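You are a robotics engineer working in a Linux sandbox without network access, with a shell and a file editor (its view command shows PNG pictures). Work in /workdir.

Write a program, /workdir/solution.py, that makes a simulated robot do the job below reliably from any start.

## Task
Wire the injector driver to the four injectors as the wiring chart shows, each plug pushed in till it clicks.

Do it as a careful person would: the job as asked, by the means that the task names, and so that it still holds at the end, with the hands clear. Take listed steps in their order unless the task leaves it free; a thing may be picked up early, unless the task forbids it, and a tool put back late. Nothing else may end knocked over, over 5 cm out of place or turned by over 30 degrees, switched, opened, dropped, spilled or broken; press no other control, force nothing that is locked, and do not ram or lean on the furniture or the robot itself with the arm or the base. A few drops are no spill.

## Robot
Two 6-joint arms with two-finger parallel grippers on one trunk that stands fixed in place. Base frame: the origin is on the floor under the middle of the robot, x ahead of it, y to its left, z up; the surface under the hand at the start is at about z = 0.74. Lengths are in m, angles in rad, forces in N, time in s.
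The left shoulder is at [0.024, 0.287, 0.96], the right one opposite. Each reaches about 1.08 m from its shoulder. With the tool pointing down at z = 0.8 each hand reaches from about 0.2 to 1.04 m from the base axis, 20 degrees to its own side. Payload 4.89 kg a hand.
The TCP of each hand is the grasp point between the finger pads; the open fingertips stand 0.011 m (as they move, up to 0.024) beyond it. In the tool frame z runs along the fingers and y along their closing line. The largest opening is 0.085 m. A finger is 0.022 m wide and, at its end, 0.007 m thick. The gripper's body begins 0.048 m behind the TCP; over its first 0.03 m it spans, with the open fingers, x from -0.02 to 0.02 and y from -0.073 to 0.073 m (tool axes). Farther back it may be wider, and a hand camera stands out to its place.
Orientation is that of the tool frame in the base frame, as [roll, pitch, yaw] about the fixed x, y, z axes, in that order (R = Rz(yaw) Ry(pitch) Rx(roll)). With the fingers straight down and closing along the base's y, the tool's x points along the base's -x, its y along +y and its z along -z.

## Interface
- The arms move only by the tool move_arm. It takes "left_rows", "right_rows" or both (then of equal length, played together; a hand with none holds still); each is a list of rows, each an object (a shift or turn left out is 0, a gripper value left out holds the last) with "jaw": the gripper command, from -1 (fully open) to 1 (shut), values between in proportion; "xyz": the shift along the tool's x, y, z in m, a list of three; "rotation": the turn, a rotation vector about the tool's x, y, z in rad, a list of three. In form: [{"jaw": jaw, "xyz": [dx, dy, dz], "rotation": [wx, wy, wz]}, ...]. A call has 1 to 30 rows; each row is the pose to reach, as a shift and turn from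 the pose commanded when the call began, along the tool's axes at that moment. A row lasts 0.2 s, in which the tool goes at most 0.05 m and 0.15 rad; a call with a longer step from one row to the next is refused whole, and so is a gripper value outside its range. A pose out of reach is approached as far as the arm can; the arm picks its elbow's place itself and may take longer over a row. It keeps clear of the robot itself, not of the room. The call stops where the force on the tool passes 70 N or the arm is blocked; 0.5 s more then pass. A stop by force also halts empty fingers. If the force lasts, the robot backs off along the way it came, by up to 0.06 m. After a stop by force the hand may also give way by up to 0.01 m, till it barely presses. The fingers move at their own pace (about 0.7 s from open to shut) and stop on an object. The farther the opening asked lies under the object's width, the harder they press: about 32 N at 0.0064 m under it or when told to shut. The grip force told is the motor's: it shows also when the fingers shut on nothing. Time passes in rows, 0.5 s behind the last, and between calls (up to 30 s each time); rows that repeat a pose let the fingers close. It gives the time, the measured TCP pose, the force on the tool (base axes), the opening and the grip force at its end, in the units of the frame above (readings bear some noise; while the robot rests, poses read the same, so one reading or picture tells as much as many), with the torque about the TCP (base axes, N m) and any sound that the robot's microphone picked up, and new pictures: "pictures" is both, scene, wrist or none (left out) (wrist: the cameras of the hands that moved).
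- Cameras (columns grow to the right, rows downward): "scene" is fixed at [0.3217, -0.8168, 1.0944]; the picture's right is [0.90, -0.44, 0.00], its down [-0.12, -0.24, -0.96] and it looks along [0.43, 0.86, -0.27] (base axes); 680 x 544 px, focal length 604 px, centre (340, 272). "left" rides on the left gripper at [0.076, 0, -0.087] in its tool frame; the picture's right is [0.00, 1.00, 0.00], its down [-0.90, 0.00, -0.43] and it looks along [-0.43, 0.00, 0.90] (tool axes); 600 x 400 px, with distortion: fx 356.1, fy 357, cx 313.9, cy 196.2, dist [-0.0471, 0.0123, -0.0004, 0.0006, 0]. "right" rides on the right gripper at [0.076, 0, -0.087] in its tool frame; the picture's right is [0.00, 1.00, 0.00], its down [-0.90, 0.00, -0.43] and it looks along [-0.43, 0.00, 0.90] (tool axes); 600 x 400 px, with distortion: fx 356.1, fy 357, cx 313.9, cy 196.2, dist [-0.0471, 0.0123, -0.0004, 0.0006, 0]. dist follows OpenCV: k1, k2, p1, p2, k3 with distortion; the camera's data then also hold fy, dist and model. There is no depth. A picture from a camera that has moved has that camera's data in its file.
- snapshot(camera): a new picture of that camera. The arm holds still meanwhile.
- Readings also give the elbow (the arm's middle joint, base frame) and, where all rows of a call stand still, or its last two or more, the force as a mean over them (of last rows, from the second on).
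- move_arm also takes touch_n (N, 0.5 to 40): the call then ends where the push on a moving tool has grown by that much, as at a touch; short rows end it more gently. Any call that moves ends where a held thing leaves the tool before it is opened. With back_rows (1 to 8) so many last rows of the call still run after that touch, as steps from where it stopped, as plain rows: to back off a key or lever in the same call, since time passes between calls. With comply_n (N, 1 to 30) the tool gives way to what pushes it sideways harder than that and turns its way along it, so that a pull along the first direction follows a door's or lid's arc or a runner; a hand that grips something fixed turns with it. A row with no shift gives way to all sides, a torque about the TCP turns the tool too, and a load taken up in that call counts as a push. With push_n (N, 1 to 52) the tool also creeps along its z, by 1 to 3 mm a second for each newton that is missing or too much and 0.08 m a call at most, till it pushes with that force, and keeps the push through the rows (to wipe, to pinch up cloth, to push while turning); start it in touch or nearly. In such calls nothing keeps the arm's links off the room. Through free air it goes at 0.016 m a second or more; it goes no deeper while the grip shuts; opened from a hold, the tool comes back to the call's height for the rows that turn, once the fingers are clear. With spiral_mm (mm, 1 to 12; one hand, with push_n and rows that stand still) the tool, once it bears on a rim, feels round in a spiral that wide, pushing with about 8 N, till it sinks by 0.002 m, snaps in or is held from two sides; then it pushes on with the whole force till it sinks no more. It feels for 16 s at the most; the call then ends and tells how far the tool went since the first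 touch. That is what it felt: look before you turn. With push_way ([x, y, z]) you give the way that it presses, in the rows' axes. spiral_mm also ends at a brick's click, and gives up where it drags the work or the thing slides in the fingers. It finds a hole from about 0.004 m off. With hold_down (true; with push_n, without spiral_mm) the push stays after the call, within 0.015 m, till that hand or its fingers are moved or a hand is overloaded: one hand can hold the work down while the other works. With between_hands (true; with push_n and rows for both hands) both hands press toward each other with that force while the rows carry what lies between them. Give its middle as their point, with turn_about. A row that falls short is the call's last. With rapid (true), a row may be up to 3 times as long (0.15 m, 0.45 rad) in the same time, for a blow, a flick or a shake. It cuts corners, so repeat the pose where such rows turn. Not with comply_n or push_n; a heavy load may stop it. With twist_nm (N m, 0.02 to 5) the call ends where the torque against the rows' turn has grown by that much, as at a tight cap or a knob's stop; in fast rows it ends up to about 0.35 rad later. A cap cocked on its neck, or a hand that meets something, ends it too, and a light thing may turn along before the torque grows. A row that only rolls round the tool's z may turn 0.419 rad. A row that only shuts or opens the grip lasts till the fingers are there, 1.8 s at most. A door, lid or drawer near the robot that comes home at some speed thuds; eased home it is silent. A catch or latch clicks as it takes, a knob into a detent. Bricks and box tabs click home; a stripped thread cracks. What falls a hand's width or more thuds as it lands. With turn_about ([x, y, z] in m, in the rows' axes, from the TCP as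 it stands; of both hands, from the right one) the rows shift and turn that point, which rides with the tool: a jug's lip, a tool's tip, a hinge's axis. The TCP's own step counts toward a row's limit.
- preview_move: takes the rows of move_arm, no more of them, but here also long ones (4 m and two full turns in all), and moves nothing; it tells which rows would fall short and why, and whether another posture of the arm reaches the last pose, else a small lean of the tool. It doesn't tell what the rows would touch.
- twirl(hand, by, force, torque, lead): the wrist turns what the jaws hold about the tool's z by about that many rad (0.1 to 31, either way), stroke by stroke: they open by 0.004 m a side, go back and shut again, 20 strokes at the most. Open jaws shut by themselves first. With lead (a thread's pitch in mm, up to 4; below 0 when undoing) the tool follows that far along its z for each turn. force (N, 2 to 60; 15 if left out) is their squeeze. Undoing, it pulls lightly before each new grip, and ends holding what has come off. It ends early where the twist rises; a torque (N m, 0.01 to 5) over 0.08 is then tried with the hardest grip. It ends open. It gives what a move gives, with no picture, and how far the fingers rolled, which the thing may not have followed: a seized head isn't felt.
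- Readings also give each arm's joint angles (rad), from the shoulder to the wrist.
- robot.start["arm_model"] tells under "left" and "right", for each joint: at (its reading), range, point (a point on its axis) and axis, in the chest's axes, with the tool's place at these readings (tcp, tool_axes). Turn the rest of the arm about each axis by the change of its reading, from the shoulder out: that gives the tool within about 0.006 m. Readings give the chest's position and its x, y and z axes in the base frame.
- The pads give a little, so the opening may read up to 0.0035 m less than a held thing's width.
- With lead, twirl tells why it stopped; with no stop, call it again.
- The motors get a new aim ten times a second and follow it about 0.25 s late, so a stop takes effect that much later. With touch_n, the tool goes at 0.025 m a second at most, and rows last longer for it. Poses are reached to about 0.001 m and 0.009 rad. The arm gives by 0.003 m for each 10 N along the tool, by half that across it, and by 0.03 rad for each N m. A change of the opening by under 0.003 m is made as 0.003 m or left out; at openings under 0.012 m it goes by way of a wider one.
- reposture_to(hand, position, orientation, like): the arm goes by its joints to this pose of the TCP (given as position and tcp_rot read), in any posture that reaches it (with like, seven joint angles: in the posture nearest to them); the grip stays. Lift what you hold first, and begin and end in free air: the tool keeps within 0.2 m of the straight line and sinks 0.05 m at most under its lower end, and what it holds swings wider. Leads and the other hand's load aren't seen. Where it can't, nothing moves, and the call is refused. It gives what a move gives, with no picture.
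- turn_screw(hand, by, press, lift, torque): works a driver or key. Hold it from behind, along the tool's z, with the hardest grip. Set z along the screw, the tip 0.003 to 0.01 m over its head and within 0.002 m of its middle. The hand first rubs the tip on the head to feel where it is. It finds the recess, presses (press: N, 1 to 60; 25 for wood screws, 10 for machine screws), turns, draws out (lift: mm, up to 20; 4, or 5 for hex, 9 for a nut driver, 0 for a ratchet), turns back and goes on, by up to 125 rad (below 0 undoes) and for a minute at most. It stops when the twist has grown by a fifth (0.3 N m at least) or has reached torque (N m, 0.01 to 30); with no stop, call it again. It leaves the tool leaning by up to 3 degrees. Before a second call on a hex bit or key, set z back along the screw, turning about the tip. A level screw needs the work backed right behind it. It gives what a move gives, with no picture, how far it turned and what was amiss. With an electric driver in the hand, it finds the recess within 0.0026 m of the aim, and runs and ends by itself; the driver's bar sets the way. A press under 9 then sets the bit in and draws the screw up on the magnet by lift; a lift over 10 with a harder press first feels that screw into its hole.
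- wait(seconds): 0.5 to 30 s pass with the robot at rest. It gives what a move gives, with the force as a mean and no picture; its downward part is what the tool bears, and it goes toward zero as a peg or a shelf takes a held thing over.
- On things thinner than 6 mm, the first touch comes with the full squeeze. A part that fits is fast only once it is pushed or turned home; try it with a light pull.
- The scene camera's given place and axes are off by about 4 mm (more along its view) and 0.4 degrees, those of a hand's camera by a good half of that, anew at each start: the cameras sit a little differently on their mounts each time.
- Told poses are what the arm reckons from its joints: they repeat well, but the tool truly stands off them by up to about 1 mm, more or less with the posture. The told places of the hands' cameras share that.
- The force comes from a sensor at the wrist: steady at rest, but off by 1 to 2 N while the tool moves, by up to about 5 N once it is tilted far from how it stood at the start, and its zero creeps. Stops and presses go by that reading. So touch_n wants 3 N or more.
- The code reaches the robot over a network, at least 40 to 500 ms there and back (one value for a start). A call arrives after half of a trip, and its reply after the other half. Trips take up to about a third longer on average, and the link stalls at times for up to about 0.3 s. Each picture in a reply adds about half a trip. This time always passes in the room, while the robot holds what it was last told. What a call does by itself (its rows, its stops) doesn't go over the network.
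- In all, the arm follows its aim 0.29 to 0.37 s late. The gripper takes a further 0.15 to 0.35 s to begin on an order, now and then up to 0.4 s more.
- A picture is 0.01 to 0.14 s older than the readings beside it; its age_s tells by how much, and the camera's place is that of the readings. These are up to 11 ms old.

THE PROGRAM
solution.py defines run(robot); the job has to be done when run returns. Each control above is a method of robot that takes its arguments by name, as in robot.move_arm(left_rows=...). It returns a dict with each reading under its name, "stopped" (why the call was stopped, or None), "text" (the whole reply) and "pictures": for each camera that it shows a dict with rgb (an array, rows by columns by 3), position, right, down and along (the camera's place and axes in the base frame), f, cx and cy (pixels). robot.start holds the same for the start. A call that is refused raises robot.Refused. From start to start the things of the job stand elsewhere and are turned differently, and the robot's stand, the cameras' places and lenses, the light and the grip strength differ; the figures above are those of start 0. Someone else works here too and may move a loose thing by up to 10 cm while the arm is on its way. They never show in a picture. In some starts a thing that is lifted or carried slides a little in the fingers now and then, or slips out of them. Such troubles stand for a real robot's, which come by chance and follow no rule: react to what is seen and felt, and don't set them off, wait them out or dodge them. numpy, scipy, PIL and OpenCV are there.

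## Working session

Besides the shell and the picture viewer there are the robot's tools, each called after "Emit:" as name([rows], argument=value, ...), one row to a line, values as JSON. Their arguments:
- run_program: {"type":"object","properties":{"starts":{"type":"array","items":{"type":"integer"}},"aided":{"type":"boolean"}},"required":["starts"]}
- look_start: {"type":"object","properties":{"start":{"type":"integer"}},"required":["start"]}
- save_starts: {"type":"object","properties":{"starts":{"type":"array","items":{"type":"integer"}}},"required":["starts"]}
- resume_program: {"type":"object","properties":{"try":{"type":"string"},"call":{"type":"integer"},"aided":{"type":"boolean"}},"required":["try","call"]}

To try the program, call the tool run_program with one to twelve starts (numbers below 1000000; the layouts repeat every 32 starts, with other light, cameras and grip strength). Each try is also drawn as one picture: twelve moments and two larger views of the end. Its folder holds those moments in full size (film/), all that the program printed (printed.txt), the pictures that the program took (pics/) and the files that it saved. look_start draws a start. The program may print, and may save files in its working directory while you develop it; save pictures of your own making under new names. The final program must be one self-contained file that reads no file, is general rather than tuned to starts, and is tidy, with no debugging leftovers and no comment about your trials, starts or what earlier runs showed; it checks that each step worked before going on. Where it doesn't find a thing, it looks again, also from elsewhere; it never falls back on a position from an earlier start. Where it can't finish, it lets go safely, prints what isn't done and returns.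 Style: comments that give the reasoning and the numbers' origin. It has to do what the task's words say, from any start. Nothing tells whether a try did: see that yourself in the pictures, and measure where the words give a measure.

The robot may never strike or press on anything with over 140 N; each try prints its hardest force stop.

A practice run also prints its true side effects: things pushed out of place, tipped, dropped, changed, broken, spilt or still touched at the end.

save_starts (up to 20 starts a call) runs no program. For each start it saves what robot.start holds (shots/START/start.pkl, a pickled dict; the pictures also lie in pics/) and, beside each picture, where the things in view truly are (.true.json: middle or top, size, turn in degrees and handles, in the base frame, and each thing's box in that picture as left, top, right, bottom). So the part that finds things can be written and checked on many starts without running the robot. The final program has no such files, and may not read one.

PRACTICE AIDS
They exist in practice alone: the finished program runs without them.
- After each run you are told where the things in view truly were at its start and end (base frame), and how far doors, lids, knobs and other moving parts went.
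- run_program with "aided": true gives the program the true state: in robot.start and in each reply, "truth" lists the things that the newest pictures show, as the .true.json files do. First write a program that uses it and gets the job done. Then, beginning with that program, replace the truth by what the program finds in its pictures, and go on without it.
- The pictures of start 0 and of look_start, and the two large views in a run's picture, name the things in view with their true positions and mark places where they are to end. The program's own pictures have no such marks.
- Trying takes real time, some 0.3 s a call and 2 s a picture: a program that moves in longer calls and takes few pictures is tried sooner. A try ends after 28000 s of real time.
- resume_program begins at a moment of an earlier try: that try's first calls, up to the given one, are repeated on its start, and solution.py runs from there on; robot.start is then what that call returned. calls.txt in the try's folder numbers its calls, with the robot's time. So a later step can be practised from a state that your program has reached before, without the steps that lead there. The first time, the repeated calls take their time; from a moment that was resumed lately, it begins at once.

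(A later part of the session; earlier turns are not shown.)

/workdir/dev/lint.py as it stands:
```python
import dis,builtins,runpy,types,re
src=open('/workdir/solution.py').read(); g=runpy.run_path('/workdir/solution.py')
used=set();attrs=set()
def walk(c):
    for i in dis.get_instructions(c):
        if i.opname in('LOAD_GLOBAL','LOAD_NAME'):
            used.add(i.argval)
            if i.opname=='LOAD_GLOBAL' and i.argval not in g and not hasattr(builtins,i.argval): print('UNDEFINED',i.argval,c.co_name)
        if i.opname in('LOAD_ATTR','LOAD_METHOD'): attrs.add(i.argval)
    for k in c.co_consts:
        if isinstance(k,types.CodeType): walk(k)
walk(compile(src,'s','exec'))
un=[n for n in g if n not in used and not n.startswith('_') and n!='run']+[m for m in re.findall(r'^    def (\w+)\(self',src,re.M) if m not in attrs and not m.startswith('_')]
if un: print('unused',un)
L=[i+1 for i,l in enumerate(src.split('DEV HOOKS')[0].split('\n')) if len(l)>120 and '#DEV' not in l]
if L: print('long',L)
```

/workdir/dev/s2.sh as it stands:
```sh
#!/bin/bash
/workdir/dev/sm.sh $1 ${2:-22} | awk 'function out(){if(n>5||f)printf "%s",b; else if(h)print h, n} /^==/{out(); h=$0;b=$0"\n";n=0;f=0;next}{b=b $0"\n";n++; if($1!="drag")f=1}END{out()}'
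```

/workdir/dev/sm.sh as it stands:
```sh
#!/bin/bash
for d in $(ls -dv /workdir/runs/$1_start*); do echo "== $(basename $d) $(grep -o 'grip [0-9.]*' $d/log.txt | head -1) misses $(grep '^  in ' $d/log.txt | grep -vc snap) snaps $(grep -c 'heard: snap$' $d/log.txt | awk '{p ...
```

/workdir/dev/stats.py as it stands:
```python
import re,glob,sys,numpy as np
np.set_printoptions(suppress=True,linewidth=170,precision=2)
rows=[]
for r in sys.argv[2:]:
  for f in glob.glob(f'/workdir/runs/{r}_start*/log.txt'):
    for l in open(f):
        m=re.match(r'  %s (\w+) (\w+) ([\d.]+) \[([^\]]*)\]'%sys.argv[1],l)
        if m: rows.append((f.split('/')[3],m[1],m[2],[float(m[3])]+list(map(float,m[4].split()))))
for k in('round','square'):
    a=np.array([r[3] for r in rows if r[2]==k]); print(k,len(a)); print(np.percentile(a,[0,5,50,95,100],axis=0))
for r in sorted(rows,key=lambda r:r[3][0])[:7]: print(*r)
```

Emit:
run_program(starts=[136,145,146,147,148,149,150,151,152,153])

```text
start 136: the program ran to its end; ended at 1453 s after 951 calls; force stops 0; side effects: none; picture: runs/028_start136/film.png
truly, at the start (base frame, m): red injector lead middle [0.783, 0.008, 0.744]; red round plug middle [0.733, 0.26, 0.748], turned 11.0 degrees; red square plug middle [0.828, -0.243, 0.748], turned -175.0 degrees; yellow injector lead middle [0.644, -0.116, 0.743]; yellow round plug middle [0.645, 0.141, 0.748], turned 0.0 degrees; yellow square plug middle [0.643, -0.373, 0.748], turned 180.0 degrees; green injector lead middle [0.802, -0.055, 0.743]; green round plug middle [0.8, 0.202, 0.748], turned 3.0 degrees; green square plug middle [0.789, -0.312, 0.748], turned 175.0 degrees; blue injector lead middle [0.77, -0.202, 0.743]; blue round plug middle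 [0.709, 0.048, 0.748], turned 14.0 degrees; blue square plug middle [0.83, -0.452, 0.748], turned -167.0 degrees
truly, at the end (base frame, m): red injector lead middle [0.75, 0.004, 0.78]; red round plug middle [0.851, 0.152, 0.785], turned -90.0 degrees; red square plug middle [0.851, -0.129, 0.868], turned -90.0 degrees; yellow injector lead middle [0.758, -0.068, 0.794]; yellow round plug middle [0.851, 0.104, 0.785], turned -90.0 degrees; yellow square plug middle [0.851, -0.237, 0.868], turned -91.0 degrees; green injector lead middle [0.755, -0.129, 0.8]; green round plug middle [0.851, 0.055, 0.785], turned -87.0 degrees; green square plug middle [0.851, -0.291, 0.868], turned -90.0 degrees; blue injector lead middle [0.733, -0.101, 0.785]; blue round plug middle [0.851, 0.008, 0.785], turned -90.0 degrees; blue square plug middle [0.851, -0.183, 0.868], turned -89.0 degrees; small drive hub middle [0.805, -0.665, 0.759], turned -90.0 degrees; large pilot ring middle [0.895, -0.665, 0.751], turned -90.0 degrees; seal tin middle [0.715, -0.73, 0.753], turned -90.0 degrees; large drive hub middle [0.805, -0.765, 0.761], turned -90.0 degrees
All eight plugs have clicked and are home. | cpu 64

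start 145: the program ran to its end; ended at 601 s after 475 calls; force stops 0; side effects: none; picture: runs/028_start145/film.png
truly, at the start (base frame, m): red injector lead middle [0.538, 0.009, 0.745]; red round plug middle [0.488, 0.261, 0.748], turned 97.0 degrees; red square plug middle [0.599, -0.242, 0.749], turned 122.0 degrees; yellow injector lead middle [0.547, -0.15, 0.744]; yellow round plug middle [0.489, 0.1, 0.748], turned 12.0 degrees; yellow square plug middle [0.614, -0.398, 0.748], turned -164.0 degrees; green injector lead middle [0.68, -0.067, 0.743]; green round plug middle [0.686, 0.191, 0.748], turned -1.0 degrees; green square plug middle [0.673, -0.324, 0.748], turned 179.0 degrees; blue injector lead middle [0.573, -0.092, 0.743]; blue round plug middle [0.56, 0.163, 0.748], turned 0.0 degrees; blue square plug middle [0.566, -0.344, 0.748], turned -178.0 degrees; small drive hub middle [0.655, -0.665, 0.759], turned -90.0 degrees; large pilot ring middle [0.745, -0.665, 0.751], turned -90.0 degrees
truly, at the end (base frame, m): red injector lead middle [0.596, 0.008, 0.784]; red round plug middle [0.701, 0.152, 0.785], turned -90.0 degrees; red square plug middle [0.701, -0.129, 0.868], turned -90.0 degrees; yellow injector lead middle [0.603, -0.066, 0.801]; yellow round plug middle [0.701, 0.104, 0.785], turned -90.0 degrees; yellow square plug middle [0.701, -0.237, 0.868], turned -91.0 degrees; green injector lead middle [0.608, -0.125, 0.795]; green round plug middle [0.701, 0.056, 0.785], turned -90.0 degrees; green square plug middle [0.701, -0.291, 0.868], turned -91.0 degrees; blue injector lead middle [0.578, -0.092, 0.794]; blue round plug middle [0.701, 0.008, 0.785], turned -90.0 degrees; blue square plug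 middle [0.701, -0.183, 0.868], turned -90.0 degrees; yellow inlet cap middle [0.633, 0.515, 0.749], turned -90.0 degrees; small drive hub middle [0.655, -0.665, 0.759], turned -90.0 degrees; red outlet cap middle [0.575, 0.57, 0.752], turned -90.0 degrees; large pilot ring middle [0.745, -0.665, 0.751], turned -90.0 degrees
All eight plugs have clicked and are home. | cpu 44

start 146: the program ran to its end; ended at 597 s after 464 calls; force stops 0; side effects: none; picture: runs/028_start146/film.png
truly, at the start (base frame, m): red injector lead middle [0.662, 0.057, 0.744]; red round plug middle [0.594, 0.301, 0.748], turned 11.0 degrees; red square plug middle [0.714, -0.188, 0.748], turned 178.0 degrees; yellow injector lead middle [0.666, -0.159, 0.743]; yellow round plug middle [0.711, 0.095, 0.748], turned -8.0 degrees; yellow square plug middle [0.622, -0.412, 0.748], turned 170.0 degrees; green injector lead middle [0.786, -0.037, 0.743]; green round plug middle [0.787, 0.221, 0.748], turned 0.0 degrees; green square plug middle [0.784, -0.294, 0.748], turned 180.0 degrees; blue injector lead middle [0.672, -0.023, 0.75]; blue round plug middle [0.669, 0.23, 0.748], turned 2.0 degrees; blue square plug middle [0.595, -0.263, 0.749], turned 142.0 degrees
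truly, at the end (base frame, m): red injector lead middle [0.696, 0.008, 0.785]; red round plug middle [0.801, 0.152, 0.785], turned -90.0 degrees; red square plug middle [0.801, -0.129, 0.868], turned -90.0 degrees; yellow injector lead middle [0.701, -0.07, 0.802]; yellow round plug middle [0.801, 0.104, 0.785], turned -90.0 degrees; yellow square plug middle [0.801, -0.237, 0.868], turned -90.0 degrees; green injector lead middle [0.703, -0.121, 0.808]; green round plug middle [0.801, 0.056, 0.785], turned -90.0 degrees; blue injector lead middle [0.682, -0.094, 0.784]; blue round plug middle [0.801, 0.008, 0.785], turned -90.0 degrees; blue square plug middle [0.801, -0.183, 0.868], turned -89.0 degrees; small drive hub middle [0.755, -0.665, 0.759], turned -90.0 degrees; large pilot ring middle [0.845, -0.665, 0.751], turned -90.0 degrees; seal tin middle [0.665, -0.73, 0.753], turned -90.0 degrees; large drive hub middle [0.755, -0.765, 0.761], turned -90.0 degrees
All eight plugs have clicked and are home. | cpu 42

start 147: the program ran to its end; ended at 511 s after 355 calls; force stops 0; side effects: none; picture: runs/028_start147/film.png
truly, at the start (base frame, m): red injector lead middle [0.738, -0.21, 0.743]; red round plug middle [0.705, 0.045, 0.748], turned 15.0 degrees; red square plug middle [0.758, -0.467, 0.748], turned -174.0 degrees; yellow injector lead middle [0.542, -0.198, 0.743]; yellow round plug middle [0.517, 0.059, 0.748], turned 5.0 degrees; yellow square plug middle [0.565, -0.453, 0.748], turned -175.0 degrees; green injector lead middle [0.711, -0.048, 0.743]; green round plug middle [0.753, 0.206, 0.748], turned -9.0 degrees; green square plug middle [0.669, -0.302, 0.748], turned 171.0 degrees; blue injector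 lead middle [0.578, -0.133, 0.743]; blue round plug middle [0.555, 0.124, 0.748], turned 5.0 degrees; blue square plug middle [0.601, -0.389, 0.748], turned -175.0 degrees; yellow inlet cap middle [0.683, 0.465, 0.749], turned -90.0 degrees; small drive hub middle [0.705, -0.715, 0.759], turned -90.0 degrees; brass restrictor middle [0.758, 0.489, 0.757], turned -90.0 degrees; copper seal ring middle [0.802, 0.489, 0.764], turned -90.0 degrees
truly, at the end (base frame, m): red injector lead middle [0.648, -0.042, 0.782]; red round plug middle [0.751, 0.102, 0.785], turned -90.0 degrees; red square plug middle [0.751, -0.179, 0.868], turned -90.0 degrees; yellow injector lead middle [0.655, -0.117, 0.798]; yellow round plug middle [0.751, 0.054, 0.785], turned -90.0 degrees; yellow square plug middle [0.751, -0.287, 0.868], turned -91.0 degrees; green injector lead middle [0.655, -0.173, 0.801]; green round plug middle [0.751, 0.006, 0.785], turned -90.0 degrees; green square plug middle [0.751, -0.341, 0.868], turned -91.0 degrees; blue injector lead middle [0.629, -0.143, 0.792]; blue round plug middle [0.751, -0.042, 0.785], turned -90.0 degrees; blue square plug middle [0.751, -0.233, 0.868], turned -90.0 degrees; small drive hub middle [0.705, -0.715, 0.759], turned -90.0 degrees; large pilot ring middle [0.795, -0.715, 0.751], turned -90.0 degrees; seal tin middle [0.615, -0.78, 0.753], turned -90.0 degrees; large drive hub middle [0.705, -0.815, 0.761], turned -90.0 degrees
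All eight plugs have clicked and are home. | cpu 24

start 148: the program ran to its end; ended at 465 s after 334 calls; force stops 0; side effects: none; picture: runs/028_start148/film.png
truly, at the start (base frame, m): red injector lead middle [0.717, -0.079, 0.744]; red round plug middle [0.665, 0.172, 0.748], turned 6.0 degrees; red square plug middle [0.772, -0.329, 0.748], turned -169.0 degrees; yellow injector lead middle [0.594, -0.106, 0.743]; yellow round plug middle [0.599, 0.151, 0.748], turned -1.0 degrees; yellow square plug middle [0.588, -0.363, 0.748], turned 179.0 degrees; green injector lead middle [0.71, -0.136, 0.744]; green round plug middle [0.747, 0.117, 0.748], turned -11.0 degrees; green square plug middle [0.714, -0.391, 0.748], turned -177.0 degrees; blue injector lead middle [0.68, -0.058, 0.743]; blue round plug middle [0.727, 0.193, 0.748], turned -9.0 degrees; blue square plug middle [0.639, -0.31, 0.748], turned 170.0 degrees
truly, at the end (base frame, m): red injector lead middle [0.696, -0.091, 0.785]; red round plug middle [0.801, 0.052, 0.785], turned -90.0 degrees; red square plug middle [0.801, -0.229, 0.868], turned -90.0 degrees; yellow injector lead middle [0.707, -0.167, 0.794]; yellow round plug middle [0.801, 0.004, 0.785], turned -90.0 degrees; yellow square plug middle [0.801, -0.337, 0.868], turned -91.0 degrees; green injector lead middle [0.709, -0.224, 0.795]; green round plug middle [0.801, -0.044, 0.785], turned -90.0 degrees; green square plug middle [0.801, -0.391, 0.868], turned -91.0 degrees; blue injector lead middle [0.68, -0.193, 0.789]; blue round plug middle [0.801, -0.092, 0.785], turned -90.0 degrees; blue square plug middle [0.801, -0.283, 0.868], turned -90.0 degrees; yellow inlet cap middle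 [0.733, 0.415, 0.749], turned -90.0 degrees; small drive hub middle [0.755, -0.765, 0.759], turned -90.0 degrees; brass restrictor middle [0.808, 0.439, 0.757], turned -90.0 degrees; red outlet cap middle [0.675, 0.47, 0.752], turned -90.0 degrees
All eight plugs have clicked and are home. | cpu 20

start 149: the program ran to its end; ended at 452 s after 324 calls; force stops 0; side effects: none; picture: runs/028_start149/film.png
truly, at the start (base frame, m): red injector lead middle [0.64, 0.088, 0.743]; red round plug middle [0.653, 0.345, 0.748], turned -3.0 degrees; red square plug middle [0.627, -0.168, 0.748], turned 177.0 degrees; yellow injector lead middle [0.537, 0.053, 0.743]; yellow round plug middle [0.553, 0.31, 0.748], turned -4.0 degrees; yellow square plug middle [0.52, -0.203, 0.748], turned 176.0 degrees; green injector lead middle [0.716, 0.033, 0.743]; green round plug middle [0.714, 0.291, 0.748], turned 1.0 degrees; green square plug middle [0.719, -0.224, 0.748], turned -179.0 degrees; blue injector lead middle [0.584, 0.08, 0.743]; blue round plug middle [0.598, 0.337, 0.748], turned -3.0 degrees; blue square plug middle [0.569, -0.177, 0.748], turned 177.0 degrees; wiring chart middle [0.98, -0.013, 0.873], turned -98.0 degrees
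truly, at the end (base frame, m): red injector lead middle [0.646, 0.108, 0.784]; red round plug middle [0.751, 0.252, 0.785], turned -90.0 degrees; red square plug middle [0.751, -0.029, 0.868], turned -90.0 degrees; yellow injector lead middle [0.653, 0.034, 0.801]; yellow round plug middle [0.751, 0.204, 0.785], turned -90.0 degrees; yellow square plug middle [0.751, -0.137, 0.868], turned -91.0 degrees; green injector lead middle [0.654, -0.022, 0.803]; green round plug middle [0.752, 0.156, 0.785], turned -90.0 degrees; blue injector lead middle [0.628, 0.008, 0.794]; blue round plug middle [0.751, 0.108, 0.785], turned -90.0 degrees; blue square plug middle [0.751, -0.083, 0.868], turned -90.0 degrees; small drive hub middle [0.705, -0.565, 0.759], turned -90.0 degrees; large pilot ring middle [0.795, -0.565, 0.751], turned -90.0 degrees; seal tin middle [0.615, -0.63, 0.753], turned -90.0 degrees; large drive hub middle [0.705, -0.665, 0.761], turned -90.0 degrees
All eight plugs have clicked and are home. | cpu 23

start 150: the program ran to its end; ended at 479 s after 348 calls; force stops 0; side effects: none; picture: runs/028_start150/film.png
truly, at the start (base frame, m): red injector lead middle [0.738, 0.142, 0.743]; red round plug middle [0.718, 0.399, 0.748], turned 4.0 degrees; red square plug middle [0.758, -0.114, 0.748], turned -175.0 degrees; yellow injector lead middle [0.615, 0.11, 0.743]; yellow round plug middle [0.624, 0.367, 0.748], turned -2.0 degrees; yellow square plug middle [0.606, -0.147, 0.748], turned 178.0 degrees; green injector lead middle [0.771, -0.039, 0.743]; green round plug middle [0.769, 0.218, 0.748], turned 0.0 degrees; green square plug middle [0.77, -0.296, 0.748], turned -180.0 degrees; blue injector lead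 middle [0.633, 0.04, 0.743]; blue round plug middle [0.64, 0.297, 0.748], turned -1.0 degrees; blue square plug middle [0.627, -0.217, 0.748], turned 179.0 degrees
truly, at the end (base frame, m): red injector lead middle [0.699, 0.108, 0.782]; red round plug middle [0.801, 0.252, 0.785], turned -90.0 degrees; red square plug middle [0.801, -0.029, 0.868], turned -90.0 degrees; yellow injector lead middle [0.705, 0.033, 0.797]; yellow round plug middle [0.801, 0.204, 0.785], turned -90.0 degrees; yellow square plug middle [0.801, -0.137, 0.868], turned -91.0 degrees; green injector lead middle [0.706, -0.023, 0.799]; green round plug middle [0.801, 0.156, 0.784], turned -90.0 degrees; green square plug middle [0.801, -0.191, 0.868], turned -91.0 degrees; blue injector lead middle [0.68, 0.007, 0.79]; blue round plug middle [0.801, 0.108, 0.785], turned -90.0 degrees; blue square plug middle [0.801, -0.083, 0.868], turned -90.0 degrees; yellow inlet cap middle [0.733, 0.615, 0.749], turned -90.0 degrees; small drive hub middle [0.755, -0.565, 0.759], turned -90.0 degrees; brass restrictor middle [0.808, 0.639, 0.757], turned -90.0 degrees; red outlet cap middle [0.675, 0.67, 0.752], turned -90.0 degrees
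All eight plugs have clicked and are home. | cpu 25

start 151: the program ran to its end; ended at 460 s after 334 calls; force stops 0; side effects: none; picture: runs/028_start151/film.png
truly, at the start (base frame, m): red injector lead middle [0.677, -0.119, 0.743]; red round plug middle [0.63, 0.134, 0.748], turned 8.0 degrees; red square plug middle [0.727, -0.371, 0.748], turned -168.0 degrees; yellow injector lead middle [0.521, -0.219, 0.743]; yellow round plug middle [0.516, 0.037, 0.748], turned -2.0 degrees; yellow square plug middle [0.515, -0.473, 0.748], turned 176.0 degrees; green injector lead middle [0.677, -0.036, 0.743]; green round plug middle [0.621, 0.216, 0.748], turned 11.0 degrees; green square plug middle [0.731, -0.288, 0.748], turned -170.0 degrees; blue injector lead middle [0.528, -0.053, 0.744]; blue round plug middle [0.548, 0.203, 0.748], turned -4.0 degrees; blue square plug middle [0.487, -0.305, 0.748], turned 166.0 degrees; yellow inlet cap middle [0.683, 0.415, 0.749], turned -90.0 degrees
truly, at the end (base frame, m): red injector lead middle [0.646, -0.094, 0.784]; red round plug middle [0.751, 0.052, 0.785], turned -90.0 degrees; red square plug middle [0.751, -0.229, 0.868], turned -90.0 degrees; yellow injector lead middle [0.653, -0.168, 0.802]; yellow round plug middle [0.751, 0.004, 0.785], turned -90.0 degrees; yellow square plug middle [0.751, -0.337, 0.868], turned -90.0 degrees; green injector lead middle [0.654, -0.223, 0.803]; green round plug middle [0.751, -0.044, 0.785], turned -89.0 degrees; green square plug middle [0.751, -0.391, 0.868], turned -91.0 degrees; blue injector lead middle [0.632, -0.193, 0.787]; blue round plug middle [0.751, -0.092, 0.785], turned -90.0 degrees; blue square plug middle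 [0.751, -0.283, 0.868], turned -90.0 degrees; yellow inlet cap middle [0.683, 0.415, 0.749], turned -90.0 degrees; small drive hub middle [0.705, -0.765, 0.759], turned -90.0 degrees; brass restrictor middle [0.758, 0.439, 0.757], turned -90.0 degrees; red outlet cap middle [0.625, 0.47, 0.752], turned -90.0 degrees
All eight plugs have clicked and are home. | cpu 21

start 152: the program ran to its end; ended at 492 s after 338 calls; force stops 0; side effects: none; picture: runs/028_start152/film.png
truly, at the start (base frame, m): red injector lead middle [0.782, 0.037, 0.743]; red round plug middle [0.799, 0.294, 0.748], turned -4.0 degrees; red square plug middle [0.765, -0.219, 0.748], turned 176.0 degrees; yellow injector lead middle [0.63, 0.048, 0.744]; yellow round plug middle [0.65, 0.303, 0.748], turned -8.0 degrees; yellow square plug middle [0.585, -0.202, 0.748], turned 163.0 degrees; green injector lead middle [0.742, -0.026, 0.743]; green round plug middle [0.739, 0.231, 0.748], turned 1.0 degrees; green square plug middle [0.745, -0.283, 0.748], turned -179.0 degrees; blue injector lead middle [0.606, -0.038, 0.743]; blue round plug middle [0.608, 0.21, 0.748], turned -11.0 degrees; blue square plug middle [0.605, -0.284, 0.748], turned 157.0 degrees
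truly, at the end (base frame, m): red injector lead middle [0.698, 0.008, 0.782]; red round plug middle [0.801, 0.152, 0.785], turned -90.0 degrees; red square plug middle [0.801, -0.129, 0.868], turned -90.0 degrees; yellow injector lead middle [0.705, -0.068, 0.798]; yellow round plug middle [0.801, 0.104, 0.785], turned -90.0 degrees; yellow square plug middle [0.801, -0.237, 0.868], turned -91.0 degrees; green injector lead middle [0.706, -0.123, 0.8]; green round plug middle [0.801, 0.056, 0.785], turned -90.0 degrees; green square plug middle [0.801, -0.291, 0.868], turned -91.0 degrees; blue injector lead middle [0.68, -0.093, 0.791]; blue round plug middle [0.801, 0.008, 0.785], turned -90.0 degrees; blue square plug middle [0.801, -0.183, 0.868], turned -90.0 degrees; yellow inlet cap middle [0.733, 0.515, 0.749], turned -90.0 degrees; small drive hub middle [0.755, -0.665, 0.759], turned -90.0 degrees; brass restrictor middle [0.808, 0.539, 0.757], turned -90.0 degrees; large pilot ring middle [0.845, -0.665, 0.751], turned -90.0 degrees
All eight plugs have clicked and are home. | cpu 22

start 153: the program ran to its end; ended at 413 s after 313 calls; force stops 0; side effects: none; picture: runs/028_start153/film.png
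truly, at the start (base frame, m): red injector lead middle [0.636, 0.013, 0.743]; red round plug middle [0.638, 0.271, 0.748], turned 0.0 degrees; red square plug middle [0.634, -0.243, 0.748], turned 180.0 degrees; yellow injector lead middle [0.565, 0.117, 0.744]; yellow round plug middle [0.618, 0.37, 0.748], turned -10.0 degrees; yellow square plug middle [0.52, -0.136, 0.748], turned 176.0 degrees; green injector lead middle [0.674, 0.045, 0.743]; green round plug middle [0.674, 0.303, 0.748], turned 0.0 degrees; green square plug middle [0.674, -0.212, 0.748], turned 180.0 degrees; blue injector lead middle [0.562, 0.009, 0.744]; blue round plug middle [0.581, 0.265, 0.748], turned -7.0 degrees; blue square plug middle [0.541, -0.246, 0.748], turned 176.0 degrees; yellow inlet cap middle [0.683, 0.615, 0.749], turned -90.0 degrees; red outlet cap middle [0.625, 0.67, 0.752], turned -90.0 degrees; brass restrictor middle [0.758, 0.639, 0.757], turned -90.0 degrees; red outlet cap middle [0.683, 0.67, 0.752], turned -90.0 degrees
truly, at the end (base frame, m): red injector lead middle [0.645, 0.108, 0.785]; red round plug middle [0.752, 0.252, 0.785], turned -90.0 degrees; red square plug middle [0.751, -0.029, 0.868], turned -90.0 degrees; yellow injector lead middle [0.658, 0.032, 0.792]; yellow round plug middle [0.751, 0.204, 0.785], turned -90.0 degrees; yellow square plug middle [0.751, -0.137, 0.868], turned -91.0 degrees; green injector lead middle [0.652, -0.022, 0.808]; green round plug middle [0.751, 0.156, 0.785], turned -90.0 degrees; green square plug middle [0.751, -0.191, 0.868], turned -91.0 degrees; blue injector lead middle [0.632, 0.007, 0.785]; blue round plug middle [0.751, 0.108, 0.785], turned -90.0 degrees; blue square plug middle [0.751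, -0.083, 0.868], turned -90.0 degrees; small drive hub middle [0.705, -0.565, 0.759], turned -90.0 degrees; large pilot ring middle [0.795, -0.565, 0.751], turned -90.0 degrees; seal tin middle [0.615, -0.63, 0.753], turned -90.0 degrees; large drive hub middle [0.705, -0.665, 0.761], turned -90.0 degrees
All eight plugs have clicked and are home. | cpu 19
```

```bash
cd /workdir; dev/s2.sh 028; cd dev; python stats.py held 028; python stats.py hover 028
```

```text
== 028_start136 grip 34.8 misses 0 snaps 9
drag red square yaw 90 pitch 18 back 0 [ -34. -175.] to [-110. -200.]
drag blue round yaw -90 [-155. 119.] to [-180. 200.]
drag green round yaw -90 [-64. 273.] to [-80. 275.]
drag blue square yaw 90 [ -43. -298.] to [-110. -305.]
drag blue round yaw -90 [-179. 139.] to [-180. 200.]
 #287 t421 grasp !! stopped in row 1 (left hand): the held thing left the tool
SETBACK blue lead: the fingers didn't close on the plug alone.
drag blue round yaw 0 pitch 0 back 26 [-176. 138.] to [-170. 215.]
FETCH blue ['round']
payout tilt 0.6
drag blue square yaw 90 [-205. 36.] to [-240. -140.]
roll blue False False
drag blue square yaw 90 pitch -40 back 0 [-240. -140.] to [-240. -140.]
roll blue False False
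drag blue square yaw 90 pitch -40 back 0 [-230. -139.] to [-230. -139.]
FETCH blue ['square', 'round']
drag blue square yaw 90 [-238. -200.] to [-240. -170.]
roll blue False False
drag blue square yaw 90 pitch -40 back 0 [-235. -176.] to [-235. -176.]
roll blue False False
drag blue square yaw 90 pitch -40 back 0 [-231. -177.] to [-231. -177.]
 #584 t878 shift !! heard: pop, thud stopped in row 6 (right hand): touch
== 028_start145 grip 34.0 misses 0 snaps 8
drag green square yaw 90 [ -39. -257.] to [ -50. -290.]
drag green round yaw -90 [-30. 226.] to [-80. 215.]
drag red square yaw 90 [-114. -174.] to [-210. -155.]
drag red square yaw 90 [-207. -157.] to [-230. -155.]
 #119 t134 shift !! stopped in row 2 (right hand): the held thing left the tool
drag red square yaw 90 [-210. -158.] to [-230. -155.]
roll red False False
drag red square yaw 90 pitch -40 back 0 [-230. -157.] to [-230. -157.]
 #225 t266 shift !! stopped in row 2 (right hand): the held thing left the tool
drag red square yaw 90 [-219. -161.] to [-240. -155.]
roll red False False
drag red square yaw 90 pitch -40 back 0 [-241. -158.] to [-241. -158.]
== 028_start146 grip 38.4 misses 0 snaps 8
drag red square yaw 90 [-100. -119.] to [-120. -185.]
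roll blue False True
drag blue square yaw 90 pitch 40 back 0 [-220. -194.] to [-220. -194.]
 #107 t113 bring !! heard: thud stopped in row 4 (left hand): the held thing left the tool
SETBACK blue lead: a plug slipped out of the fingers.
fallen [array([-124., 220., 8.])]
drag blue round yaw -90 [-120. 207.] to [-140. 215.]
drag yellow round yaw -90 [-102. 165.] to [-140. 230.]
drag green square yaw 90 pitch 18 back 0 [ -29. -225.] to [-110. -215.]
drag green round yaw -90 [-25. 289.] to [-40. 290.]
== 028_start147 grip 39.6 misses 0 snaps 8 3
== 028_start148 grip 29.8 misses 0 snaps 8 2
== 028_start149 grip 37.9 misses 0 snaps 8 2
== 028_start150 grip 35.8 misses 0 snaps 8 3
== 028_start151 grip 22.9 misses 0 snaps 8 2
== 028_start152 grip 25.9 misses 0 snaps 8 2
== 028_start153 grip 30.0 misses 0 snaps 8 1
round 40
[[   0.63   -0.9    -0.2    -1.4    -1.5  -145.     -9.3 ]
 [   0.64   -0.5    -0.2    -0.4    -1.11  -75.83   -6.88]
 [   0.67    0.15   -0.1     0.     -0.6   -11.1    -0.05]
 [   0.74    1.      0.      0.4     0.1    -2.65    4.11]
 [   0.78    1.1     0.      0.5     0.3    -1.1     4.9 ]]
square 41
[[   0.66   -0.6    -0.3    -1.2    -1.   -105.8   -13.3 ]
 [   0.7    -0.4    -0.2    -0.7     0.6   -59.4   -11.3 ]
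 [   0.79    0.3    -0.1    -0.4     4.6   -16.1    -7.9 ]
 [   0.89    0.9     0.      0.      8.8    -4.4    -0.9 ]
 [   0.93    1.2     0.      0.1    10.4     5.8     1.7 ]]
028_start150 green round [0.63, 0.5, -0.0, -1.4, 0.1, -145.0, 2.3]
028_start150 blue round [0.63, 0.3, -0.1, 0.1, -0.5, -62.2, 0.0]
028_start148 blue round [0.64, -0.5, -0.0, 0.4, -0.7, -9.3, 3.1]
028_start145 green round [0.64, 0.4, -0.1, -0.0, -0.9, -75.8, -0.1]
028_start151 green round [0.64, 0.6, -0.0, -0.2, 0.1, -39.8, 4.4]
028_start149 green round [0.65, 0.1, -0.0, 0.1, -0.7, -1.1, -1.1]
028_start148 red round [0.65, 0.6, -0.1, 0.0, -0.6, -14.8, 2.7]
round 56
[[  0.66  -1.2   -2.7   -0.1   -5.6  -19.2  -15.  ]
 [  0.74  -0.72  -2.25  -0.1   -4.25 -15.82  -9.62]
 [  0.93   0.1    0.05   0.    -0.55   8.25   2.15]
 [  1.     0.93   1.42   0.1    2.15  44.02  18.5 ]
 [  1.     1.7    2.1    0.1    2.5   47.    52.5 ]]
square 86
[[    0.55    -1.7     -2.6     -0.2  -1618.8    -55.3   -157.5 ]
 [    0.72    -1.2     -2.      -0.1    -20.95   -42.45   -30.98]
 [    0.94    -0.15    -0.55     0.      -0.3     -7.95    -5.7 ]
 [    0.99     1.2      1.25     0.97  1585.8      6.72    69.12]
 [    1.       4.       2.4      1.2   1600.8     56.8    107.2 ]]
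028_start136 blue square [0.55, 4.0, -2.0, 0.0, -3.8, -49.6, -6.0]
028_start151 blue round [0.66, -0.3, -0.8, 0.0, 0.0, 29.0, -3.2]
028_start147 blue square [0.67, -1.0, 2.4, 0.1, 4.7, 3.3, 41.5]
028_start136 blue square [0.68, -0.1, 1.1, 1.0, 1579.8, 25.5, 30.9]
028_start136 blue square [0.7, 0.2, 0.1, 0.1, -13.7, -41.4, 96.4]
028_start149 blue square [0.72, -0.1, -0.8, 0.1, -6.2, -11.7, -18.7]
028_start136 blue round [0.72, 1.7, 2.1, 0.1, 0.7, 21.8, 25.3]
```

```bash
cd /workdir && cat build.sh && ./build.sh final && wc solution.py && grep -n "print(" solution.py && grep -n "open(\|pickle\|#DEV" solution.py; ls runs | tail -12
```

```text
#!/bin/bash
cd /workdir/src
if [ "$1" = final ]; then cat [a-r]_*.py | grep -v '#DEV$' > ../solution.py; else cat [a-r]_*.py $1 hooks.py > ../solution.py; fi
python ../dev/lint.py
 1680 10701 86407 solution.py
1667:                print(f"Once more with the {self.colour} lead: {setback}.")
1678:            print(f"Can't go on: {trouble}.")
1680:    print(f"Not plugged in: {', '.join(undone)}." if undone else "All eight plugs have clicked and are home.")
027_start143
027_start144
028_start136
028_start145
028_start146
028_start147
028_start148
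028_start149
028_start150
028_start151
028_start152
028_start153
```

```bash
cd /workdir && wc -l src/*.py && cat src/p_job.py
```

```text
  238 src/a_base.py
  112 src/b_sockets.py
   90 src/c_chart.py
  161 src/d_plugs.py
   93 src/e_site.py
   95 src/f_layout.py
   68 src/g_grips.py
  186 src/h_plan.py
   39 src/hooks.py
  102 src/m_motion.py
  112 src/n_look.py
  331 src/o_work.py
  114 src/p_job.py
 1741 total
# ---------------------------------------------------------------- the job

MOST_STEPS, MOST_SETBACKS, MOST_SHIFTS = 60, 18, 6      # some four times what a tangle takes
MOST_TRIES = 4                                          # at one plug, before its other end is used instead


class Job:
    """The order of the work, and what to do after a setback."""

    def __init__(self, robot):
        self.arms, self.progress = Arms(robot), Progress()
        self.site = self.handler = self.planner = self.colour = None

    def prepare(self):
        self.site = site = survey(self.arms)
        self.handler = Handler(self.arms, site, self.progress)
        self.handler.withdraw(KINDS)
        for colour, kind in ENDS:
            # As upright as reaches, with 15 mm to spare and room to lift the fingers off the plug.
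            # The least lean keeps the knuckles off the panel if the lead's weight tips the plug.
            socket = site.socket(colour, kind)
            for lean in np.arange(7, 33, 5) * DEG:
                if self.arms.reaches(kind.hand, [Pose(socket(0.05 * Z), tool_axes(socket.heading, lean))]):
                    break
            self.progress.lean[colour, kind] = lean
        print("  pitch", [round(p / DEG) for p in self.progress.lean.values()])  #DEV

    def let_go(self, anew=False):
        """Put down what is held. A lead that is held by one end only is laid out anew if that is
        asked for, or if its other end isn't seen to lie well."""
        if not self.planner:
            return
        self.handler.clear_empty_hands()
        held, lying = list(self.handler.held), {}
        if len(held) == 1 and not anew and (self.colour, MATE[held[0]]) not in self.progress.plugged:
            lying = find_fallen(self.arms, self.site, self.colour, MATE[held[0]], self.progress.wired)
            print("fallen", [(self.site.frame.local(p.pose.p) * 1e3).round() for p in lying.values()])  #DEV
        if held:
            self.handler.put_down(self.planner.resting_places(self.colour, held, lying))

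    def next_step(self, seated):
        """Look the bench over and do one thing: shift a plug, roll one over, or wire a lead."""
        progress, handler = self.progress, self.handler
        layout = overview(self.arms, self.site, set(ENDS) - progress.plugged)
        progress.over = layout.over + Counter({pair: 0.6 * count for pair, count in progress.over.items()})
        self.planner = planner = Planner(self.site, layout, progress)
        self.colour, shifts = colour, _ = planner.plan()
        plugs = {kind: plug for kind, plug in layout.plugs[colour].items() if progress.failed[plug.end] < MOST_TRIES}
        for plug, place in shifts:
            grips = planner.shifting_grips(plug)
            if grips and progress.shifted[plug.end] < MOST_SHIFTS and progress.failed[plug.end] < MOST_TRIES:
                return handler.shift(plug, grips[0], place)
            if plug.colour == colour and (plug.end in progress.balked or not planner.has_room(plug, plug.pose)):
                plugs.pop(plug.kind, None)
        loose = [kind for kind in KINDS if (colour, kind) not in progress.plugged]
        if len(plugs) == len(loose):
            if all(plug.upright for plug in plugs.values()):
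                return handler.wire(colour, plugs)
            progress.rolls[colour] += 1
            if progress.rolls[colour] <= 2:
                return handler.roll_over(plugs[SQUARE]) or handler.wire(colour, plugs)
            if len(plugs) == 1:
                plugs = {}

        # An end is out of sight or out of the hand's reach, or the square plug springs back because
        # its lead isn't free to roll with it. Lay the lead out anew, by the ends that can be had.
        print("FETCH", colour, [k.name for k in plugs])  #DEV
        for kind in KINDS:
            progress.balked.discard((colour, kind))
            progress.failed[colour, kind] = progress.rolls[colour] = 0
        if len(plugs) == 2:
            handler.straighten(plugs)
        elif plugs:
            handler.take(plugs)
        elif len(loose) == 1:
            handler.unplug(seated[colour, MATE[loose[0]]])
        else:
            raise Setback("neither end of the lead can be taken")
        self.let_go(anew=True)

    def work(self):
        """Go on till all plugs are seen home. One that stands proud is drawn and plugged in again."""
        self.prepare()
        progress = self.progress
        for _ in range(MOST_STEPS):
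            seated = inspect(self.arms, self.site, progress.plugged) if progress.plugged else {}
            progress.plugged = set(seated)
            proud = [plug for plug in seated.values() if not self.site.is_home(plug)]
            if len(seated) == len(ENDS) and not proud or progress.setbacks.total() >= MOST_SETBACKS:
                progress.plugged -= {plug.end for plug in proud}
                break
            try:
                if proud:
                    print("RESEAT", proud[0].colour, proud[0].kind.name)  #DEV
                    self.colour = proud[0].colour
                    self.handler.unplug(proud[0])
                    self.handler.insert(*proud[0].end)
                else:
                    self.next_step(seated)
            except Setback as setback:
                print(f"Once more with the {self.colour} lead: {setback}.")
                progress.setbacks[self.colour] += 1
                self.let_go()


def run(robot):
    job = Job(robot)
    for stage in (job.work, job.let_go):
        try:
            stage()
        except Exception as trouble:        # whatever stops the work, the hands still let go
            print(f"Can't go on: {trouble}.")
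    undone = [f"{colour} {kind.name}" for colour, kind in ENDS if (colour, kind) not in job.progress.plugged]
    print(f"Not plugged in: {', '.join(undone)}." if undone else "All eight plugs have clicked and are home.")
```

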